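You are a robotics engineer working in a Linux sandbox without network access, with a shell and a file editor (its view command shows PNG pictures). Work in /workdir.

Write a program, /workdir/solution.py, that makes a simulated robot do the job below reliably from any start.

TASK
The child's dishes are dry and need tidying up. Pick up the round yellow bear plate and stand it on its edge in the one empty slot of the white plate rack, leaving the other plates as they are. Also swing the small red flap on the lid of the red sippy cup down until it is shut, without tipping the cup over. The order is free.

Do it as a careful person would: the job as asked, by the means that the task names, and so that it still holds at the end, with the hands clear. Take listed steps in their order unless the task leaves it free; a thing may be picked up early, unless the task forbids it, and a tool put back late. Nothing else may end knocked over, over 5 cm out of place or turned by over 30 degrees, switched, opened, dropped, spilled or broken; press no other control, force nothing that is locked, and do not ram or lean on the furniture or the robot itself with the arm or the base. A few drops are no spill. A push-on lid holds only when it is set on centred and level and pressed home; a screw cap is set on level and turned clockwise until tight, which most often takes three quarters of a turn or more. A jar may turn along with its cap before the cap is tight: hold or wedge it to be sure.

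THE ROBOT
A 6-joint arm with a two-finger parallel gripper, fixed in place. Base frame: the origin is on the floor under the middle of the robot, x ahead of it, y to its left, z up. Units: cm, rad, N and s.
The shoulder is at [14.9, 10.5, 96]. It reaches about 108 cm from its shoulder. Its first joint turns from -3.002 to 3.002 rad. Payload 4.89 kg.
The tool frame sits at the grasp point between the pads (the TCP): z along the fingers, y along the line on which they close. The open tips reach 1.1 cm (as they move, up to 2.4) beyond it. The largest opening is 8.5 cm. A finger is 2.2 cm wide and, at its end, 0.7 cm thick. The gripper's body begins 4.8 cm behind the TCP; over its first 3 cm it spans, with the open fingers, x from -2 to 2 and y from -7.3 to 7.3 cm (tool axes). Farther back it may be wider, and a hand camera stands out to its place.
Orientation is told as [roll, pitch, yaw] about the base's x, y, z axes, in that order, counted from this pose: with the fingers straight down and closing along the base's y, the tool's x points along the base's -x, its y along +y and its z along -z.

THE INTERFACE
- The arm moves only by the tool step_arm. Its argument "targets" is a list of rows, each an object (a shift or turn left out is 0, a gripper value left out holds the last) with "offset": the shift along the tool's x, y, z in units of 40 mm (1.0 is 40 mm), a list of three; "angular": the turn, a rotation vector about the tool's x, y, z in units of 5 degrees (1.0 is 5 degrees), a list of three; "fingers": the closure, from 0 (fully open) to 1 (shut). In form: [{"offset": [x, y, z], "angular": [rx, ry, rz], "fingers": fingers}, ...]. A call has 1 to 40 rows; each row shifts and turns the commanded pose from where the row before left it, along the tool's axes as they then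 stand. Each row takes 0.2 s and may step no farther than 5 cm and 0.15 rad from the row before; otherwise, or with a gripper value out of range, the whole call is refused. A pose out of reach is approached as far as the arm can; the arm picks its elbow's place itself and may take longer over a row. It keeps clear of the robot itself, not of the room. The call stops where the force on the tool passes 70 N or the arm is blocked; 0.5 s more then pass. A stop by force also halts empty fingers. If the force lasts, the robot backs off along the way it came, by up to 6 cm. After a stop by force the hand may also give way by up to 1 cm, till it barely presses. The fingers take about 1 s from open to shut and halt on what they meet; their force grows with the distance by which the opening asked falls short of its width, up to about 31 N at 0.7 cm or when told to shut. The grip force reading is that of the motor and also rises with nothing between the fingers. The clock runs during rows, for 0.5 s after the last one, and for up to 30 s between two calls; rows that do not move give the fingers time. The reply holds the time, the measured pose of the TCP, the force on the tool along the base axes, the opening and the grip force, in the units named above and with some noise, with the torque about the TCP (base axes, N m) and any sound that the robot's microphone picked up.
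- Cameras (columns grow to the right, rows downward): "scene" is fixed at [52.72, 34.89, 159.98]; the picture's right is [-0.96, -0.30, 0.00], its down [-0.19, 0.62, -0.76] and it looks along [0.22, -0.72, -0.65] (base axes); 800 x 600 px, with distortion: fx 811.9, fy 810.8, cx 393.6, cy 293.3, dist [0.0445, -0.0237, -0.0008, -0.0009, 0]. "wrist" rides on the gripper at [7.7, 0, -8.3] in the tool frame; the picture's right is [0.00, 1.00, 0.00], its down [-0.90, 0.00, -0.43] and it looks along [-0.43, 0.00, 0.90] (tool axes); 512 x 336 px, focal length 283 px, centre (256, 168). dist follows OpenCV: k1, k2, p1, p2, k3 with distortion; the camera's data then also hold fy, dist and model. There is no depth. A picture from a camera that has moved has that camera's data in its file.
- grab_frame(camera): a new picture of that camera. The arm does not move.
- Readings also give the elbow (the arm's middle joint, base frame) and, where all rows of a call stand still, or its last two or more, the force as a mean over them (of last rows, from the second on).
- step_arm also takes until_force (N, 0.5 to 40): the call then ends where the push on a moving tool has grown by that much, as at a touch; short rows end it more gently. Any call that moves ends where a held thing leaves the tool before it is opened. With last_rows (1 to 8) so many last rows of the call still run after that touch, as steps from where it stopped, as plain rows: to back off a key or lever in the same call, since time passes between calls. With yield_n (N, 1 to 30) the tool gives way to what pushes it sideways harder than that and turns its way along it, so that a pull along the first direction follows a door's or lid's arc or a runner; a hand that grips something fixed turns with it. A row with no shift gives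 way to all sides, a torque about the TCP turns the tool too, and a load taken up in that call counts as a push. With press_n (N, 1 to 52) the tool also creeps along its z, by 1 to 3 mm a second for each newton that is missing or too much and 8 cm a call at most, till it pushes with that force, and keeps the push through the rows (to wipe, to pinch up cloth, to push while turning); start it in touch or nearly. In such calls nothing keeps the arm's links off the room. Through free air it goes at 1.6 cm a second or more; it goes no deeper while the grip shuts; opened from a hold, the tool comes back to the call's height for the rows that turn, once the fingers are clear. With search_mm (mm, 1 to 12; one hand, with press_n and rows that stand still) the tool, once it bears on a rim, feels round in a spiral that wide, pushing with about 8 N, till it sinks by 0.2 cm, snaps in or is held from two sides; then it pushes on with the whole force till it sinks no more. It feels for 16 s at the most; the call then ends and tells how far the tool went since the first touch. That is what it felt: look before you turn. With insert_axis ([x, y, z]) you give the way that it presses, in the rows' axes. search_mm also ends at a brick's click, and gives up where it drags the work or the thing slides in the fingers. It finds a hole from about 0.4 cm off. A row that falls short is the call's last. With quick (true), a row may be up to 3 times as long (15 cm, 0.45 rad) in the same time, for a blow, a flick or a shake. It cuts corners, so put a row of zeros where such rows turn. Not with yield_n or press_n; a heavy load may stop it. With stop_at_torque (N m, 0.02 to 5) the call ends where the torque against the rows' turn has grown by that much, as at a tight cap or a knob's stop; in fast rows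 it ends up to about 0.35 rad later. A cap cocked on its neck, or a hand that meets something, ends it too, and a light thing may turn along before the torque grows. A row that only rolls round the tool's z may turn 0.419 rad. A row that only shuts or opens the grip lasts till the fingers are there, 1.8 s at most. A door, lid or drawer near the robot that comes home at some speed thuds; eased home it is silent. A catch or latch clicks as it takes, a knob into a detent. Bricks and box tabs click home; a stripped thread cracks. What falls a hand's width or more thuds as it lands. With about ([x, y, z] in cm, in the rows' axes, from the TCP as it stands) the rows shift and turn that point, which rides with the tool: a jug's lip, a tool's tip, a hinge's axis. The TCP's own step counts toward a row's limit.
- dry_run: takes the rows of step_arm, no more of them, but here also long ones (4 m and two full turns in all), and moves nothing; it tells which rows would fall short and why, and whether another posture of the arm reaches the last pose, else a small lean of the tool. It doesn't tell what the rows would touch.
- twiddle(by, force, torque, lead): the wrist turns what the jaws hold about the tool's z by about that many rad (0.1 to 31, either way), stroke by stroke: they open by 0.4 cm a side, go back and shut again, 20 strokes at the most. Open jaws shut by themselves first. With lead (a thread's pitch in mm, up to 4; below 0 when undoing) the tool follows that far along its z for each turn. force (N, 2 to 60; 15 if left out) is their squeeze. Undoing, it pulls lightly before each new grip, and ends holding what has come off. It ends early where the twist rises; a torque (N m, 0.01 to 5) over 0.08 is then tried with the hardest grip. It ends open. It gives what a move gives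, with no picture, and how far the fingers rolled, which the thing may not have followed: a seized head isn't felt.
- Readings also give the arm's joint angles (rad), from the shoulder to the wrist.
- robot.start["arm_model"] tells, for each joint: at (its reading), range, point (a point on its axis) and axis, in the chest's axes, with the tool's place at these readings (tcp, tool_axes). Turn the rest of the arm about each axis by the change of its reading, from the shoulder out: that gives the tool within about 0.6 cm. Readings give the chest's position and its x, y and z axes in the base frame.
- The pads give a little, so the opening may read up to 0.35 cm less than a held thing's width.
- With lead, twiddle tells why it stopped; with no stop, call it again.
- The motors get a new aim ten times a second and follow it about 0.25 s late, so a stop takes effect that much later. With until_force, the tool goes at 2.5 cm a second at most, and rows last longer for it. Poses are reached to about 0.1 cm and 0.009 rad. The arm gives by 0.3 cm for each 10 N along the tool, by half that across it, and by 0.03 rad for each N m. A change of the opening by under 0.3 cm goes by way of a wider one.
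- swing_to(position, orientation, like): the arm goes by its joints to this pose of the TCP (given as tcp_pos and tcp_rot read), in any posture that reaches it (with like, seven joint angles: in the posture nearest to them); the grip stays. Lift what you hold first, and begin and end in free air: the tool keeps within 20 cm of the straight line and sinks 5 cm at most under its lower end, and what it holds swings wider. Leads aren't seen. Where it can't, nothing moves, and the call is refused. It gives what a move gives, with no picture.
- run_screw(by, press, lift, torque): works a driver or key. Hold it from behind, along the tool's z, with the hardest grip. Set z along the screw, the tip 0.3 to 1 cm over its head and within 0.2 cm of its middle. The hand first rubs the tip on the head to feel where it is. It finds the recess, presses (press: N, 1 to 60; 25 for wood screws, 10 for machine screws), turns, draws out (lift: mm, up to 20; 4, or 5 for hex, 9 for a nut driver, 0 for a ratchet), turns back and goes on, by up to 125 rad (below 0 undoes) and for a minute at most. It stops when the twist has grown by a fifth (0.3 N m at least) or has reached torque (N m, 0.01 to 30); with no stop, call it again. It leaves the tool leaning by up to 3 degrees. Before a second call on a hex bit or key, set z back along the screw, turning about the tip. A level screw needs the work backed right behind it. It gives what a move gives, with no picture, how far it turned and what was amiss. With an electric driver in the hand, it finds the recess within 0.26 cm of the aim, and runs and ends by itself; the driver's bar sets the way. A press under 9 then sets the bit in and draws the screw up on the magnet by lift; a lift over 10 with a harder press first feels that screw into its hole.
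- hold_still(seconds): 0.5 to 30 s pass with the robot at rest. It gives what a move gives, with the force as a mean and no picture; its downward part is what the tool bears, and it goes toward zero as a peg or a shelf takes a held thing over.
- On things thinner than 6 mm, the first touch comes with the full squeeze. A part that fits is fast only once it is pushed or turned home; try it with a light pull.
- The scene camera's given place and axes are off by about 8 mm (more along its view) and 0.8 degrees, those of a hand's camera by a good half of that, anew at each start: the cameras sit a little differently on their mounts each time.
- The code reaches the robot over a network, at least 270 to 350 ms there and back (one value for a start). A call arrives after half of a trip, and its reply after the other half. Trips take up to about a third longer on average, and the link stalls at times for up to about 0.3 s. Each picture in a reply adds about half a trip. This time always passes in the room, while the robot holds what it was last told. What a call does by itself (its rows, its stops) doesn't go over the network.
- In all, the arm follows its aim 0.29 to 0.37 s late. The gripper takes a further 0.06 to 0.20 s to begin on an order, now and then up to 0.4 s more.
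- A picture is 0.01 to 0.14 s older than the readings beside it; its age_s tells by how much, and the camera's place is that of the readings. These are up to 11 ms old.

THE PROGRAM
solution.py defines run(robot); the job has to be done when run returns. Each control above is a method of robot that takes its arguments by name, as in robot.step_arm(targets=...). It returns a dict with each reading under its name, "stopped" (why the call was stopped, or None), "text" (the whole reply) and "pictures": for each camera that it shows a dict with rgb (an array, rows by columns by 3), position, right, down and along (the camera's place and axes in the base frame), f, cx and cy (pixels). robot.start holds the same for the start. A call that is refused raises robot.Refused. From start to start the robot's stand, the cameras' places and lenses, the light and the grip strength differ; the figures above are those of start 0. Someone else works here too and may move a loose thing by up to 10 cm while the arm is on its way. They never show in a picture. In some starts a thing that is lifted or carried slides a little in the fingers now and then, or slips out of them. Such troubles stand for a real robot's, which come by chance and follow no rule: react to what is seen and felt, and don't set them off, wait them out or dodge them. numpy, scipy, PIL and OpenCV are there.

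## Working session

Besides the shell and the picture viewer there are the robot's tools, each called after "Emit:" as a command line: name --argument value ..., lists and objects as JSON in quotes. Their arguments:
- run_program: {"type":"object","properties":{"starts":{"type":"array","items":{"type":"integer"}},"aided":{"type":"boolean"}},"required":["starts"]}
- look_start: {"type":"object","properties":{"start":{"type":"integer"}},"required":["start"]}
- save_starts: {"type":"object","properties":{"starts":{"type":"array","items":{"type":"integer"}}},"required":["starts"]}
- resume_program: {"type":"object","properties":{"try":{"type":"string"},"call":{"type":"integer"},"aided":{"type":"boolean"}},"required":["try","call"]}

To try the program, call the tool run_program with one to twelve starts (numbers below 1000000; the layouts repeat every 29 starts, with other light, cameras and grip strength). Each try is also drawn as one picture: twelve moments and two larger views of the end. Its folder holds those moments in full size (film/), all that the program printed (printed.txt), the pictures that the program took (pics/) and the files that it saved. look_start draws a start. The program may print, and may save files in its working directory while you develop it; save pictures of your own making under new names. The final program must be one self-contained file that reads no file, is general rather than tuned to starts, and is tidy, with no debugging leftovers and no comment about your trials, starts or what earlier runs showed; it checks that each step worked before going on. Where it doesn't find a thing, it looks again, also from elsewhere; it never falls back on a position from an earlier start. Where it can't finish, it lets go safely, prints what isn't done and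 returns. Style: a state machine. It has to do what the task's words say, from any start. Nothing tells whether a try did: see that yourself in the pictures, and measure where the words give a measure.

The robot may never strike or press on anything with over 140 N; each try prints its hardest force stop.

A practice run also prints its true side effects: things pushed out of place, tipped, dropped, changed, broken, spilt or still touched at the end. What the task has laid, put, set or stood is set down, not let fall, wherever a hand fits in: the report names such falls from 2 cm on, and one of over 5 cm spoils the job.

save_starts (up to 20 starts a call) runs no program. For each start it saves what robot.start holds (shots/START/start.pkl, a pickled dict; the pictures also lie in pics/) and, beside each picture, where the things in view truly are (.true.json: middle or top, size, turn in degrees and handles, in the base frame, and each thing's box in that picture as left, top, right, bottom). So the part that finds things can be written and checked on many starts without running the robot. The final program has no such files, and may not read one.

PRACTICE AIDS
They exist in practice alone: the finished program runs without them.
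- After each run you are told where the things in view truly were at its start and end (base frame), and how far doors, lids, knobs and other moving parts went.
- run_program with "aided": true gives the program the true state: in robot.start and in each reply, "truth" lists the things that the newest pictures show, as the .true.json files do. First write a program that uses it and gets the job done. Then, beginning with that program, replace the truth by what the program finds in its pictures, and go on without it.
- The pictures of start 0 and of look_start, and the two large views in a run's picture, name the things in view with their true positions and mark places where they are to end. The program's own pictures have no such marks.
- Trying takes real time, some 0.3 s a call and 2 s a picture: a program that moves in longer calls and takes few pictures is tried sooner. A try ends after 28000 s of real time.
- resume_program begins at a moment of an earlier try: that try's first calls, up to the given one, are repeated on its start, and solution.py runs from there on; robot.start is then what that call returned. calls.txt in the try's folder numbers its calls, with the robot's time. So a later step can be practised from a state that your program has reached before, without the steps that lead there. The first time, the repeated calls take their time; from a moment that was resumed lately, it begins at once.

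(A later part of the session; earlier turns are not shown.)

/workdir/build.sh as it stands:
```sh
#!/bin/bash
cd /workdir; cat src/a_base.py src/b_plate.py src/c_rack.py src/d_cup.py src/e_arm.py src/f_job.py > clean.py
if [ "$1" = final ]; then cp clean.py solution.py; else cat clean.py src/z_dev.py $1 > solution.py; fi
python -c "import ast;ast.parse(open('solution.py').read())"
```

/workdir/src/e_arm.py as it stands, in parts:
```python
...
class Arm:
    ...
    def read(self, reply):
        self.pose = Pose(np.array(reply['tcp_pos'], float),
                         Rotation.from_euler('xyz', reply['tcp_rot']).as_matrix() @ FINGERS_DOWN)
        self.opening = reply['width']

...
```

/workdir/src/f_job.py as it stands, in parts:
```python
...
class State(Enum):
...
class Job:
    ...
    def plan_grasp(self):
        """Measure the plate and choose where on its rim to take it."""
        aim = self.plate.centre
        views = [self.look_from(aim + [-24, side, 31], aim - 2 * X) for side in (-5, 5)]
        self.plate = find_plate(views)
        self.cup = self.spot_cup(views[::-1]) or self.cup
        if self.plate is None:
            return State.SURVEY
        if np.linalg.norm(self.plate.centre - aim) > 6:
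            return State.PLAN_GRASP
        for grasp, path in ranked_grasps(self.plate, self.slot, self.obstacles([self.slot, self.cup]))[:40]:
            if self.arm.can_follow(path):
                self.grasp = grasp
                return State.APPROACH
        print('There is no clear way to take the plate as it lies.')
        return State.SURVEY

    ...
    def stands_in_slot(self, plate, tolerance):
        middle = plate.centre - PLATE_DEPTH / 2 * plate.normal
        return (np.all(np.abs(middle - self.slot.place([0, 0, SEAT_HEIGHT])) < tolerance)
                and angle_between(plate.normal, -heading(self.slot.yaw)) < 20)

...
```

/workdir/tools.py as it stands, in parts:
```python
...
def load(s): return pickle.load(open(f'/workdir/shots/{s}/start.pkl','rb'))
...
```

```bash
cd /workdir; cat src/b_plate.py src/c_rack.py src/d_cup.py; cat sm.py; cat tmp/h2.py; cat x1.py
```

```text
# ---------------------------------------------------------------- seeing the plate

@dataclass
class Plate:
    centre: np.ndarray  # of the rim's circle
    normal: np.ndarray  # out of the plate's face
    share: float = 0.0  # of the rim that was seen

    @property
    def tilt(self):
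        return angle_between(self.normal, Z)

    def outline(self):
        return np.vstack([circle(self.centre, self.normal, PLATE_RADIUS, 36),
                          circle(self.centre - PLATE_DEPTH * self.normal, self.normal, PLATE_FOOT_RADIUS, 36)])

    def carried(self, old, new):
        """The plate after the hand that holds it went from one pose to another."""
        rotation = new.axes @ old.axes.T
        return Plate(new.at + rotation @ (self.centre - old.at), rotation @ self.normal, self.share)


def best_seen(things, least_share):
    return max((thing for thing in things if thing and thing.share > least_share),
               key=lambda thing: thing.share, default=None)


def rim_edge(view, points, lines):
    """Score where yellow ends, going outward."""
    middle = view.project(points.mean(0))
    outward = np.sign(np.sum((lines[:, -1] - lines[:, 0]) * (lines[:, 0] + lines[:, -1] - 2 * middle), axis=1))
    yellow = sample(view.yellow, lines)
    before, after = np.roll(yellow, 7, axis=1), np.roll(yellow, -7, axis=1)
    inner = np.where(outward[:, None] > 0, before, after)
    outer = np.where(outward[:, None] > 0, after, before)
    light = sample(view.light, lines)
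    fall = -outward[:, None] * gaussian_filter1d(np.maximum(yellow, 0) * light, 2, axis=1, order=1)
    is_edge = (inner > 0.05) & (outer < 0.6 * inner) & view.shows(lines)
    return np.where(is_edge, np.maximum(fall, 0), 0)


def fit_plate(views, guess, reach=1.5, lean=0.3):
    """Refine a guess of the plate; `lean` (rad) is how far its normal may be off."""
    first, second = plane_axes(guess.normal)
    rim = circle(np.zeros(3), guess.normal, PLATE_RADIUS, 120)

    def tipped(values):
        return Rotation.from_rotvec(values[3] * first + values[4] * second).as_matrix()

    values, _, share = fit_curve(views, lambda v: v[:3] + rim @ tipped(v).T, rim_edge,
                                 np.r_[guess.centre, 0, 0], [3 * reach] * 3 + [lean] * 2,
                                 [reach, reach / 2, 0.4, 0.25])
    return Plate(values[:3], tipped(values) @ guess.normal, share)


def find_bears(view):
    """Orange patches on yellow, each as its middle and its radius in pixels."""
    bears = []
    for threshold in (0.28, 0.22, 0.16):
        orange = cv2.morphologyEx(np.uint8(view.orange > threshold), cv2.MORPH_CLOSE, np.ones((5, 5)))
        for middle, patch in blobs(orange, 100):
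            radius = np.sqrt(patch.sum() / np.pi)
            if any(np.linalg.norm(middle - other) < size and radius < 1.3 * size for other, size in bears):
                continue
            gap = cv2.distanceTransform(np.uint8(~patch), cv2.DIST_L2, 3)
            around = (gap > 0.3 * radius) & (gap < 0.7 * radius)
            if around.any() and np.mean((view.yellow[around] > 0.05) & (view.orange[around] < threshold)) > 0.6:
                bears.append((middle, radius))
    return bears


def guess_plates(view, bear, normals):
    """The likeliest plates about a bear, among those that face one of these ways."""
    middle, radius = bear
    yellow = np.clip(view.yellow, 0, 0.12)
    places = view.at_depth(middle, view.focal[0] / radius * np.geomspace(1.5, 4.5, 45))
    guesses = []
    for normal in normals:
        if normal @ unit(view.pose()[0] - places[0]) > 0.2:
            centres = places + 0.8 * PLATE_DEPTH * normal
            inside, outside = (sample(yellow, view.project(centres[:, None] + circle(0, normal, size, 40)))
                               for size in (PLATE_RADIUS - 1, PLATE_RADIUS + 1))
            contrast = (inside - outside).mean(1)
            guesses.append((contrast.max(), Plate(centres[contrast.argmax()], normal)))
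    guesses.sort(key=lambda guess: -guess[0])
    return [plate for contrast, plate in guesses[:6] if contrast > 0.03 and within_reach(plate.centre)]


def find_plate(views, any_tilt=True):
    """Find a bear with a round yellow rim about it: lying level or, failing that, at any tilt."""
    bears = [(view, bear) for view in views for bear in find_bears(view)]
    plates = [fit_plate(views, guess, 2.0, 0.01) for view, bear in bears for guess in guess_plates(view, bear, [Z])]
    if any_tilt and not best_seen(plates, 0.85):
        normals = [turn(Z, way) @ turn(Y, tilt) @ Z for tilt in range(10, 91, 16) for way in range(0, 360, 15)]
        plates += [fit_plate(views, guess, 2.0) for view, bear in bears for guess in guess_plates(view, bear, normals)]
    return best_seen(plates, 0.55)


# ---------------------------------------------------------------- seeing the rack

@dataclass
class Slot:
    origin: np.ndarray  # on the counter, under the middle of the slot
    yaw: float          # of the way across the slot, from its front wire to its back wire
    share: float = 0.0  # of the wires that was seen
    measured: bool = False  # closely, from several sides

    def place(self, local):
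        return self.origin + np.asarray(local, float) @ turn(Z, self.yaw).T

    def rim_centre(self, rise, aside=0.0):
        """Where to hold an upright plate's rim: a little to the front, as a plate that slides goes back."""
        return self.place([-PLATE_DEPTH / 2 - 0.25, aside, SEAT_HEIGHT + rise])

    def outline(self):
        """Points on the rack, taken to hold a plate in every slot behind this one."""
        corners = [(x, y, 2.5) for x in np.arange(-4, RACK_SLOTS * WIRE_PITCH, 1.5) for y in (-8.5, 8.5)]
        plates = [circle(np.array([slot * WIRE_PITCH - 1.2, 0, SEAT_HEIGHT]), X, PLATE_RADIUS + 0.4, 36)
                  for slot in range(1, RACK_SLOTS + 1)]
        return self.place(np.vstack(slot_wires(30) + plates + [corners]))


def slot_wires(count=60):
    """The front and the back wire of a slot, in the slot's own axes."""
    half = np.array(WIRE_SHAPE, float)
    knots = np.vstack([half[:0:-1] * [-1, 1], half])
    run = np.r_[0, np.cumsum(np.linalg.norm(np.diff(knots, axis=0), axis=1))]
    wire = CubicSpline(run, knots)(np.linspace(0, run[-1], count))
    return [np.column_stack([np.full(count, side * WIRE_PITCH / 2), wire[::side]]) for side in (-1, 1)]


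def wire_ridge(view, points, lines):
    """Score where a pale wire crosses the warm colour of a plate."""
    warm = sample(view.warm, lines)
    slope = gaussian_filter1d(warm, 1.5, axis=1, order=1)
    half = int(round(np.median(view.pixels_per_cm(points)) * WIRE_WIDTH))
    edges = np.minimum(-np.roll(slope, half, axis=1), np.roll(slope, -half, axis=1))
    flanks = np.minimum(np.roll(warm, half + 4, axis=1), np.roll(warm, -half - 4, axis=1))
    return np.where(flanks - warm > 0.06, np.maximum(edges, 0), 0)


def pale_line(view, points, lines):
    """Score where a pale wire crosses anything darker."""
    slope = gaussian_filter1d(np.log(sample(view.pale, lines) + 1), 1.5, axis=1, order=1)
    half = int(round(np.median(view.pixels_per_cm(points)) * WIRE_WIDTH))
    return np.maximum(np.minimum(np.roll(slope, half, axis=1), -np.roll(slope, -half, axis=1)) - 0.005, 0)


def fit_slot(views, guess, fit_mount=False):
    """Refine a guess of the slot. Returns it with the camera's mount."""
    wires = np.vstack(slot_wires())
    values, mount, share = fit_curve(views, lambda v: v[:3] + wires @ turn(Z, v[3]).T, wire_ridge,
                                     np.r_[guess.origin, guess.yaw], [3, 3, 2, 10], [1.4, 0.7, 0.4, 0.25], fit_mount)
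    return Slot(values[:3], values[3], share), mount


def shows_front_wire(view, slot):
    """Whether the slot's front wire is seen where it was measured."""
    wire = slot.place(slot_wires()[0])
    shift, _, share = fit_curve([view], lambda v: wire + v, pale_line, np.zeros(3), [0.5, 0.5, 0.05], [0.4, 0.25])
    return share > 0.4 and np.linalg.norm(shift) < 0.6


def find_slot(view, counter):
    """Find two neighbouring wires with no plate between them, on a counter of about this height."""
    thin = cv2.morphologyEx(view.warm, cv2.MORPH_BLACKHAT, cv2.getStructuringElement(cv2.MORPH_ELLIPSE, (13, 13)))
    thin = np.clip(thin - 0.05, 0, 0.15)
    rows, columns = np.nonzero(thin[::2, ::2] > 0.08)
    if not len(rows):
        return None
    thin = cv2.GaussianBlur(thin, (0, 0), 1.2)
    dip = np.array([WIRE_PITCH / 2, *WIRE_SHAPE[0]])
    wires = np.vstack(slot_wires(25)) - dip
    guesses = []
    for height in counter + np.array([-2.0, 0.0, 2.0]):
        dips = np.array([view.at_height(pixel, height + dip[2]) for pixel in 2 * np.column_stack([columns, rows])])
        for yaw in range(-48, 49, 8):
            score = sample(thin, view.project(dips[:, None] + wires @ turn(Z, yaw).T)).mean(1)
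            guesses.append((score.max(), Slot(dips[score.argmax()] - turn(Z, yaw) @ dip, yaw)))
    guesses.sort(key=lambda guess: -guess[0])
    return best_seen([fit_slot([view], guess)[0] for _, guess in guesses[:4] if within_reach(guess.origin)], 0.45)


# ---------------------------------------------------------------- seeing the cup

@dataclass
class Cup:
    top: np.ndarray     # the middle of the lid's disc
    handles: float      # the bearing of one handle; the other is opposite
    share: float = 0.0  # of the disc's edge that was seen

    def outline(self):
        depths = np.arange(0.5, CUP_HEIGHT, 1.5)
        body = [circle(self.top - depth * Z, Z, CUP_RADIUS, 20) for depth in depths]
        handles = [self.top - depth * Z + side * CUP_HANDLE_REACH * heading(self.handles)
                   for depth in depths[1:-1] for side in (-1, 1)]
        return np.vstack(body + handles + [circle(self.top + 2.8 * Z, Z, 1.5, 8)])


@dataclass
class Flap:
    hinge: np.ndarray
    yaw: float    # of the way in which it shuts
    angle: float  # 0 when shut


def dark_line(view, points, lines):
    """Score a thin dark line, as runs round the lid's disc."""
    shade = np.log(sample(view.light, lines) + 1)
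    return np.maximum(gaussian_filter1d(shade, 2.5, axis=1, order=2) - 0.001, 0)


def fit_cup(views, guess, rise=2.0):
    """Refine a guess of the cup; `rise` is how far its height may be off."""
    edge = circle(np.zeros(3), Z, LID_DISC_RADIUS, 60)
    top, _, share = fit_curve(views, lambda v: v + edge, dark_line, guess.top, [2, 2, rise], [0.5, 0.3, 0.2])
    return Cup(top, guess.handles, share)


def find_cup(view, grounds):
    """Find a red patch on a grey disc within a mint ring, on a cup that stands at one of these heights."""
    mint = np.clip(view.mint, 0, 0.04) / 0.04
    steps = np.arange(-3, 3.01, 0.3)
    shifts = np.stack(np.meshgrid(steps, steps, [0.0]), axis=-1).reshape(-1, 3)
    guesses = []
    for middle, patch in blobs(view.red > 0.35, 15):
        for place in view.at_height(middle, grounds + CUP_HEIGHT + 1):
            if within_reach(place) and 0.5 < patch.sum() / view.pixels_per_cm(place) ** 2 < 12:
                tops = place - Z + shifts
                ring, disc = (sample(mint, view.project(tops[:, None] + circle(0, Z, radius, 24))).mean(1)
                              for radius in (LID_DISC_RADIUS + 0.5, LID_DISC_RADIUS - 0.5))
                guesses.append(((ring - disc).max(), tops[(ring - disc).argmax()]))
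    contrast, top = max(guesses, key=lambda guess: guess[0], default=(0, None))
    if contrast < 0.3:
        return None
    bows = np.array([(side * reach, 0, -depth) for side in (-1, 1)
                     for reach, depth in ((5.4, 2.2), (6.0, 2.5), (6.5, 3.0), (6.6, 4.0), (6.6, 5.0))])
    handles = max(range(0, 180, 4), key=lambda yaw: sample(mint, view.project(top + bows @ turn(Z, yaw).T)).sum())
    guess = Cup(top, handles)
    return best_seen([fit_cup([view], guess)], 0.6) or guess


def flap_outline(view, flap, pixels):
    """How much the flap covers each of these pixels."""
    axes = turn(Z, flap.yaw) @ turn(Y, -flap.angle)
    depth = np.full(len(pixels), -np.inf)
    for box in FLAP_BOXES:
        corners = np.stack(np.meshgrid(*box), axis=-1).reshape(-1, 3)
        hull = ConvexHull(view.project(flap.hinge + corners @ axes.T)).equations
        depth = np.maximum(depth, -(pixels @ hull[:, :2].T + hull[:, 2]).max(1))
    return 0.5 + 0.5 * np.tanh(depth)


def fit_flap(views, cup):
    """Find how the flap stands by matching its outline to the red on the lid; None if it doesn't match."""
    patches = []
    for view in views:
        room = np.vstack([circle(cup.top, Z, LID_DISC_RADIUS + 0.3, 16), circle(cup.top + 3.3 * Z, Z, 2.2, 8)])
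        mask = np.zeros(view.red.shape, np.uint8)
        cv2.fillConvexPoly(mask, cv2.convexHull(np.int32(view.project(room))), 1)
        rows, columns = np.nonzero(mask[::2, ::2])
        patches.append((view, 2.0 * np.column_stack([columns, rows]),
                        np.clip((view.red[::2, ::2][rows, columns] - 0.28) / 0.15, 0, 1)))

    def flap_at(values):
        return Flap(cup.top + turn(Z, values[0]) @ FLAP_HINGE + values[2:], values[0], values[1])

    def misses(values):
        flap = flap_at(values)
        return np.concatenate([flap_outline(view, flap, pixels) - red for view, pixels, red in patches]
                              + [values[2:] / 0.05])

    starts = [np.array([yaw, angle, 0, 0, 0.]) for yaw in range(0, 360, 20) for angle in range(0, 121, 20)]
    starts.sort(key=lambda values: np.sum(misses(values) ** 2))
    best = min((least_squares(misses, start, x_scale=[10, 10, 0.1, 0.1, 0.1], max_nfev=20)
                for start in starts[:3]), key=lambda fit: fit.cost)
    red_area = sum(red.sum() for _, _, red in patches)
    return flap_at(best.x) if 2 * best.cost < 0.4 * red_area else None
import sys,glob,re,pickle,numpy as np
np.set_printoptions(precision=2,suppress=True,linewidth=200)
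for d in sorted(glob.glob(f'runs/{sys.argv[1]}_start*'),key=lambda d:int(d.split('start')[1])):
    try: L=pickle.load(open(d+'/log.pkl','rb'))
    except Exception as e: print(d,'no log'); continue
    st=[l.strip() for l in open(d+'/moves.txt') if re.match(r'^[A-Z_]+$',l.strip())]
    nominal='SURVEY MEASURE_SLOT PLAN_GRASP APPROACH GRIP LIFT BRING INSERT RELEASE CHECK_PLATE CHECK_FLAP SHUT_FLAP CHECK_FLAP FINISH'.split()
    w=[r['width'] for s,r in L if s in('lift','bring','insert') and 'width' in r]
    seat=[r['tcp_pos'][2] for s,r in L if s=='insert' and 'tcp_pos' in r]
    g=[r['tcp_pos'][2] for s,r in L if s=='grip' and 'tcp_pos' in r]
    F=max(np.linalg.norm(r['contact_force']) for s,r in L if 'contact_force' in r)
    pl=[t for s,r in L for t in r.get('truth',[]) if t['name']=='yellow bear plate']
    gr=re.findall(r"grasp (\(.*\))",open(d+'/moves.txt').read())
    rel=[];pose=None
    from scipy.spatial.transform import Rotation
    for s,r in L:
        if 'tcp_pos' in r: pose=(np.array(r['tcp_pos']),Rotation.from_euler('xyz',r['tcp_rot']).as_matrix()@np.diag([-1.,1,-1]))
        if s in('grip','lift','bring','insert') and 'wrist' in r.get('pictures',{}):
            t=[t for t in r.get('truth',[]) if t['name']=='yellow bear plate']
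            rel.append(round(float(((np.array(t[0]['centre'])-pose[0])@pose[1])[2]),1) if t else None)
    print(d[5:],'ok' if st==nominal else ' '.join(st),'rel',rel,'seat',seat[-1:],'Fmax %.0f'%F,'tilt',pl[-1]['tilt'] if pl else None,gr[-1:] , [r['heard'] for s,r in L if r.get('heard') and s!='shut_flap'])
exec(open('/workdir/clean.py').read())
import time
np.set_printoptions(precision=2,suppress=True,linewidth=170)
slot=Slot(np.array([74.7,-35.9,88.05]),0); cup=Cup(np.array([76.8,-2.6,98.7]),94)
pl=Plate(np.array([88.7,-16.1,91.0]),Z.copy())
ob=cKDTree(np.vstack([slot.outline(),cup.outline()]))
t=time.time(); R=ranked_grasps(pl,slot,ob); print(time.time()-t,len(R))
for g,path in R[:8]:
    grip=g.around(opening=.5); tip,lift=g.route(grip,pl,slot)
    cl=[round(float(ob.query(pl.carried(grip,p).outline())[0].min()),1) for p in tip[7::4]+lift[::3]]
    cs=np.array([pl.carried(grip,p).centre for p in lift])
    print(round(bearing(g.inward)),g.side,g.rise,'hand',round(hand_clearance(ob,path[:-2]),1),'rim',cl,'len',np.linalg.norm(np.diff(cs,axis=0),axis=1).sum().round(1),'maxrot',max(np.linalg.norm(a.rotation_to(b)) for a,b in zip(lift,lift[1:])).round(3))
print(np.array([p.at for p in lift[::3]]))

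def prepare(job):
    def rel(tag):
        rep = job.robot.grab_frame(camera='wrist'); a = job.arm
        t = [t for t in rep['truth'] if t['name'] == 'yellow bear plate']
        last = [r for s, r in job.robot.log if 'grasp_force' in r][-1]
        print('REL', tag, last['time_s'], t and (np.array(t[0]['centre']) - a.pose.at) @ a.pose.axes, t and t[0]['tilt'], a.opening, last['grasp_force'], file=job.robot.f)
    def lift():
        a = job.arm; rel('grip')
        tipping, lifting, turning = job.grasp.route(a.pose, job.held_plate(), job.slot)
        a.follow(tipping); rel('tipped')
        p = a.pose.shifted(5 * Z); a.follow([a.pose.toward(p, t) for t in eased(6)]); rel('up')
        for i in range(8):
            a.read(job.robot.hold_still(seconds=2)); rel('still')
            if not job.holding: return State.FINISH
        for i in range(10):
            g = p.shifted([-3, -3, 8]) if i % 2 == 0 else p
            a.follow([a.pose.toward(g, t) for t in eased(8)]); rel('move')
            if not job.holding: return State.FINISH
        return State.FINISH
    job.lift = lift; job.finish = lambda: None
```

View /workdir/runs/016_start33/film.png

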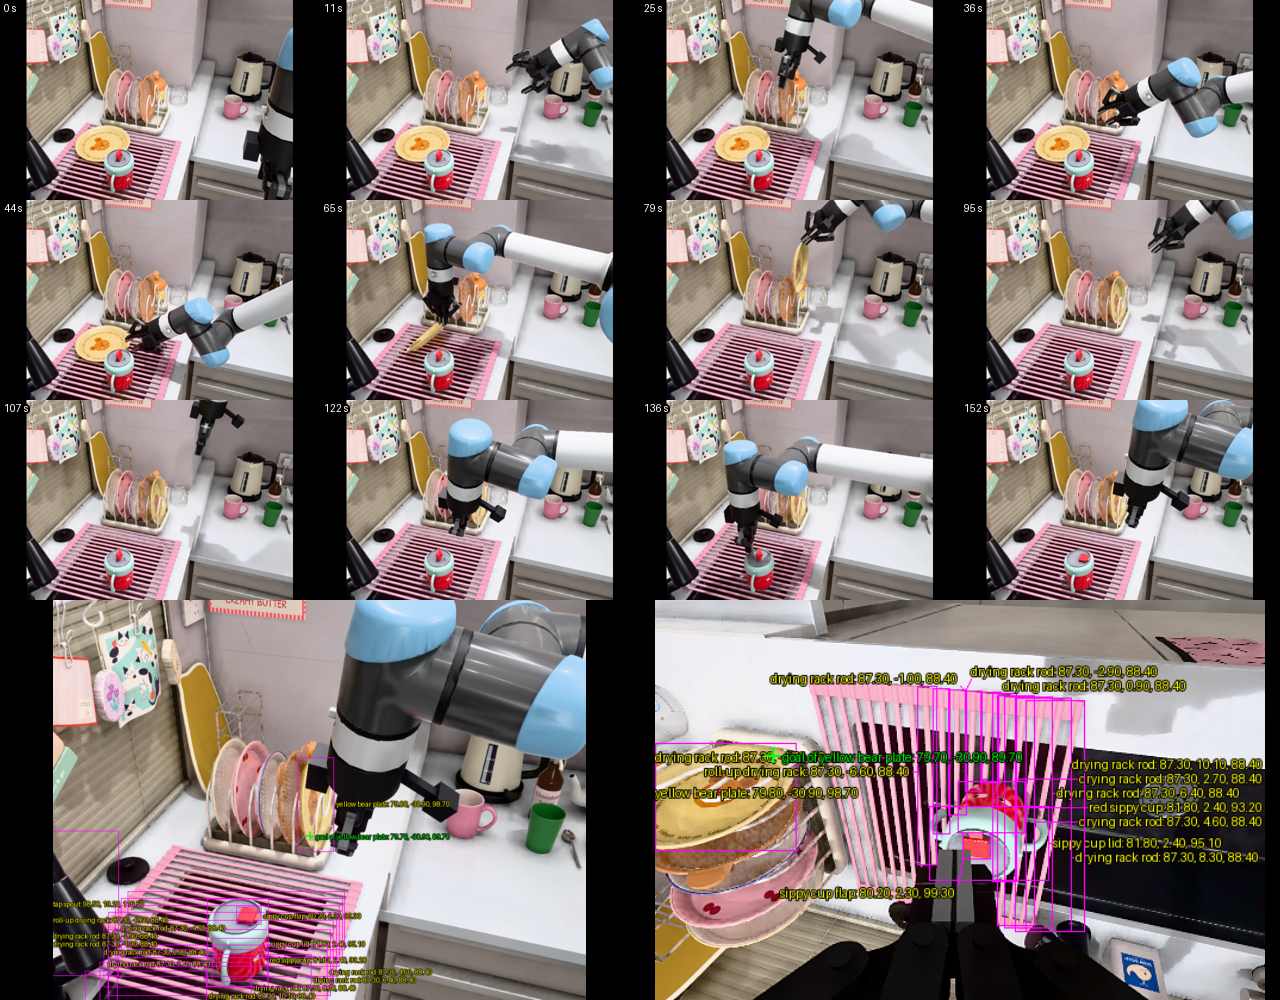

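```bash
cd /workdir; ls runs/016_start33/pics runs/016_start33/film; python -c "
import pickle
L=pickle.load(open('runs/016_start33/log.pkl','rb'))
for t in L[3][1]['truth']: print(t)
print(L[37][1]['text'])
"
```

```text
runs/016_start33/film:
00_0s.png
01_11s.png
02_25s.png
03_36s.png
04_44s.png
05_65s.png
06_79s.png
07_95s.png
08_107s.png
09_122s.png
10_136s.png
11_152s.png

runs/016_start33/pics:
000_scene.json
000_scene.png
000_wrist.json
000_wrist.png
001_scene.json
001_scene.png
005_wrist.json
005_wrist.png
008_wrist.json
008_wrist.png
010_wrist.json
010_wrist.png
013_wrist.json
013_wrist.png
016_wrist.json
016_wrist.png
018_wrist.json
018_wrist.png
021_scene.json
021_scene.png
023_wrist.json
023_wrist.png
024_scene.json
024_scene.png
027_wrist.json
027_wrist.png
028_scene.json
028_scene.png
038_wrist.json
038_wrist.png
043_wrist.json
043_wrist.png
045_wrist.json
045_wrist.png
046_wrist.json
046_wrist.png
055_scene.json
055_scene.png
058_wrist.json
058_wrist.png
061_wrist.json
061_wrist.png
064_wrist.json
064_wrist.png
065_scene.json
065_scene.png
068_wrist.json
068_wrist.png
071_wrist.json
071_wrist.png
073_wrist.json
073_wrist.png
076_wrist.json
076_wrist.png
078_wrist.json
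078_wrist.png
081_wrist.json
081_wrist.png
084_wrist.json
084_wrist.png
092_wrist.json
092_wrist.png
094_wrist.json
094_wrist.png
{'name': 'yellow bear plate', 'centre': [94.0, -11.0, 89.9], 'size': [19.1, 18.6, 2.2], 'yaw': -90.0, 'tilt': 0, 'foot_top_z': [88.8, 91.0]}
{'name': 'front plate rack slot', 'top': [79.7, -30.9, 89.7], 'size': [20.0, 3.6], 'yaw': -90.0}
{'name': 'sippy cup flap', 'centre': [81.6, 2.4, 100.1], 'handles': [[82.1, 2.4, 101.5]], 'moves': 'turns', 'axis': [-0.07, 1.0, 0.0], 'pivot': [81.2, 2.3, 99.2], 'now': 110.0, 'shut_open': [0.0, 120.0]}
{'name': 'sippy cup lid', 'centre': [81.8, 2.4, 95.1], 'size': [14.0, 8.8, 7.3], 'yaw': -86.0, 'tilt': 0, 'foot_top_z': [91.5, 98.7]}
{'name': 'red sippy cup', 'centre': [81.8, 2.4, 93.2], 'size': [7.9, 7.7, 8.8], 'yaw': -86.0, 'tilt': 0, 'foot_top_z': [88.8, 97.6]}
{'name': 'brown eared plate', 'centre': [84.3, -31.1, 99.0], 'size': [19.1, 19.3, 2.2], 'yaw': -90.0, 'tilt': 82, 'foot_top_z': [89.3, 108.7]}
time_s: 87.7
tcp_pos: [77.07, -31.47, 111.26]
tcp_rot: [0.754, 0.003, -1.513]
contact_force: [-0.1, -0.6, 0.2]
wrist_torque: [0.0, 0.02, 0.0]
width: 0.01
grasp_force: 34.9
joint angles: [-0.75, 0.393, 0.0, 1.484, 2.45, 1.051, 0.922]
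elbow: [18.32, -10.47, 135.21]
joints allow a turn about the tool's z of: [2.094, -3.84]
chest position: [-0.01, -0.01, 95.98]
chest axes: [[1.0, 0.0, 0.0], [0.0, 1.0, 0.0], [0.0, 0.0, 1.0]]
stopped in row 4: the held thing left the tool; the commanded pose is now the measured one
```

```bash
cd /workdir; python - <<'E'
s=open('src/f_job.py').read()
s=s.replace("""        if np.linalg.norm(self.plate.centre - aim) > 6:
            return State.PLAN_GRASP
""","""        if self.stands_in_slot(self.plate, 3.0):
            return State.CHECK_PLATE
        if np.linalg.norm(self.plate.centre - aim) > 6:
            return State.PLAN_GRASP
""")
open('src/f_job.py','w').write(s)
E
./build.sh; python sm.py 013 | cut -c1-150; python sm.py 014 | cut -c1-400
```

```text
013_start12 ok rel [8.3, 9.2, 9.2, None] seat [109.48] Fmax 5 tilt 86 ['(-6, 1, 1.3)'] []
013_start20 ok rel [8.2, 8.3, None] seat [108.98] Fmax 4 tilt 85 ['(-12, 1, 4.0)'] []
013_start39 ok rel [8.2, 8.2, None] seat [108.75] Fmax 4 tilt 85 ['(6, -1, 4.0)'] []
014_start18 ok rel [8.1, 8.1, None] seat [108.63] Fmax 3 tilt 85 ['(-6, 1, 1.3)'] []
014_start19 ok rel [8.0, 9.3, 9.3, None] seat [109.58] Fmax 4 tilt 85 ['(6, -1, 4.0)'] []
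014_start21 ok rel [8.1, 8.3, None] seat [108.72] Fmax 5 tilt 86 ['(6, -1, 4.0)'] []
014_start22 ok rel [8.1, None, None] seat [108.68] Fmax 6 tilt 85 ['(-6, 1, 1.3)'] []
014_start23 ok rel [8.2, 8.2, None] seat [108.74] Fmax 4 tilt 86 ['(0, -1, 4.0)'] []
014_start24 ok rel [8.0, 8.9, 8.8, None] seat [109.12] Fmax 4 tilt 86 ['(-6, 1, 1.3)'] []
014_start25 ok rel [8.0, 8.1, None] seat [108.59] Fmax 4 tilt 86 ['(6, -1, 4.0)'] []
014_start26 ok rel [8.1, 8.3, None] seat [108.68] Fmax 5 tilt 84 ['(-6, 1, 1.3)'] []
014_start27 ok rel [8.1, 8.2, 8.1, None] seat [108.81] Fmax 4 tilt 85 ['(6, -1, 4.0)'] []
014_start28 ok rel [8.1, 9.0, 9.0, None] seat [109.61] Fmax 5 tilt 85 ['(-6, 1, 1.3)'] []
014_start29 ok rel [8.4, 8.7, 8.7, None] seat [108.97] Fmax 6 tilt 85 ['(-6, 1, 1.3)'] []
014_start30 SURVEY MEASURE_SLOT PLAN_GRASP APPROACH GRIP LIFT BRING INSERT WITHDRAW SURVEY MEASURE_SLOT PLAN_GRASP APPROACH GRIP LIFT BRING INSERT RELEASE CHECK_PLATE CHECK_FLAP SHUT_FLAP CHECK_FLAP FINISH rel [8.2, 9.5, 9.5, None, 8.4, 8.4, None] seat [108.94] Fmax 11 tilt 86 ['(0, -1, 4.0)'] []
```

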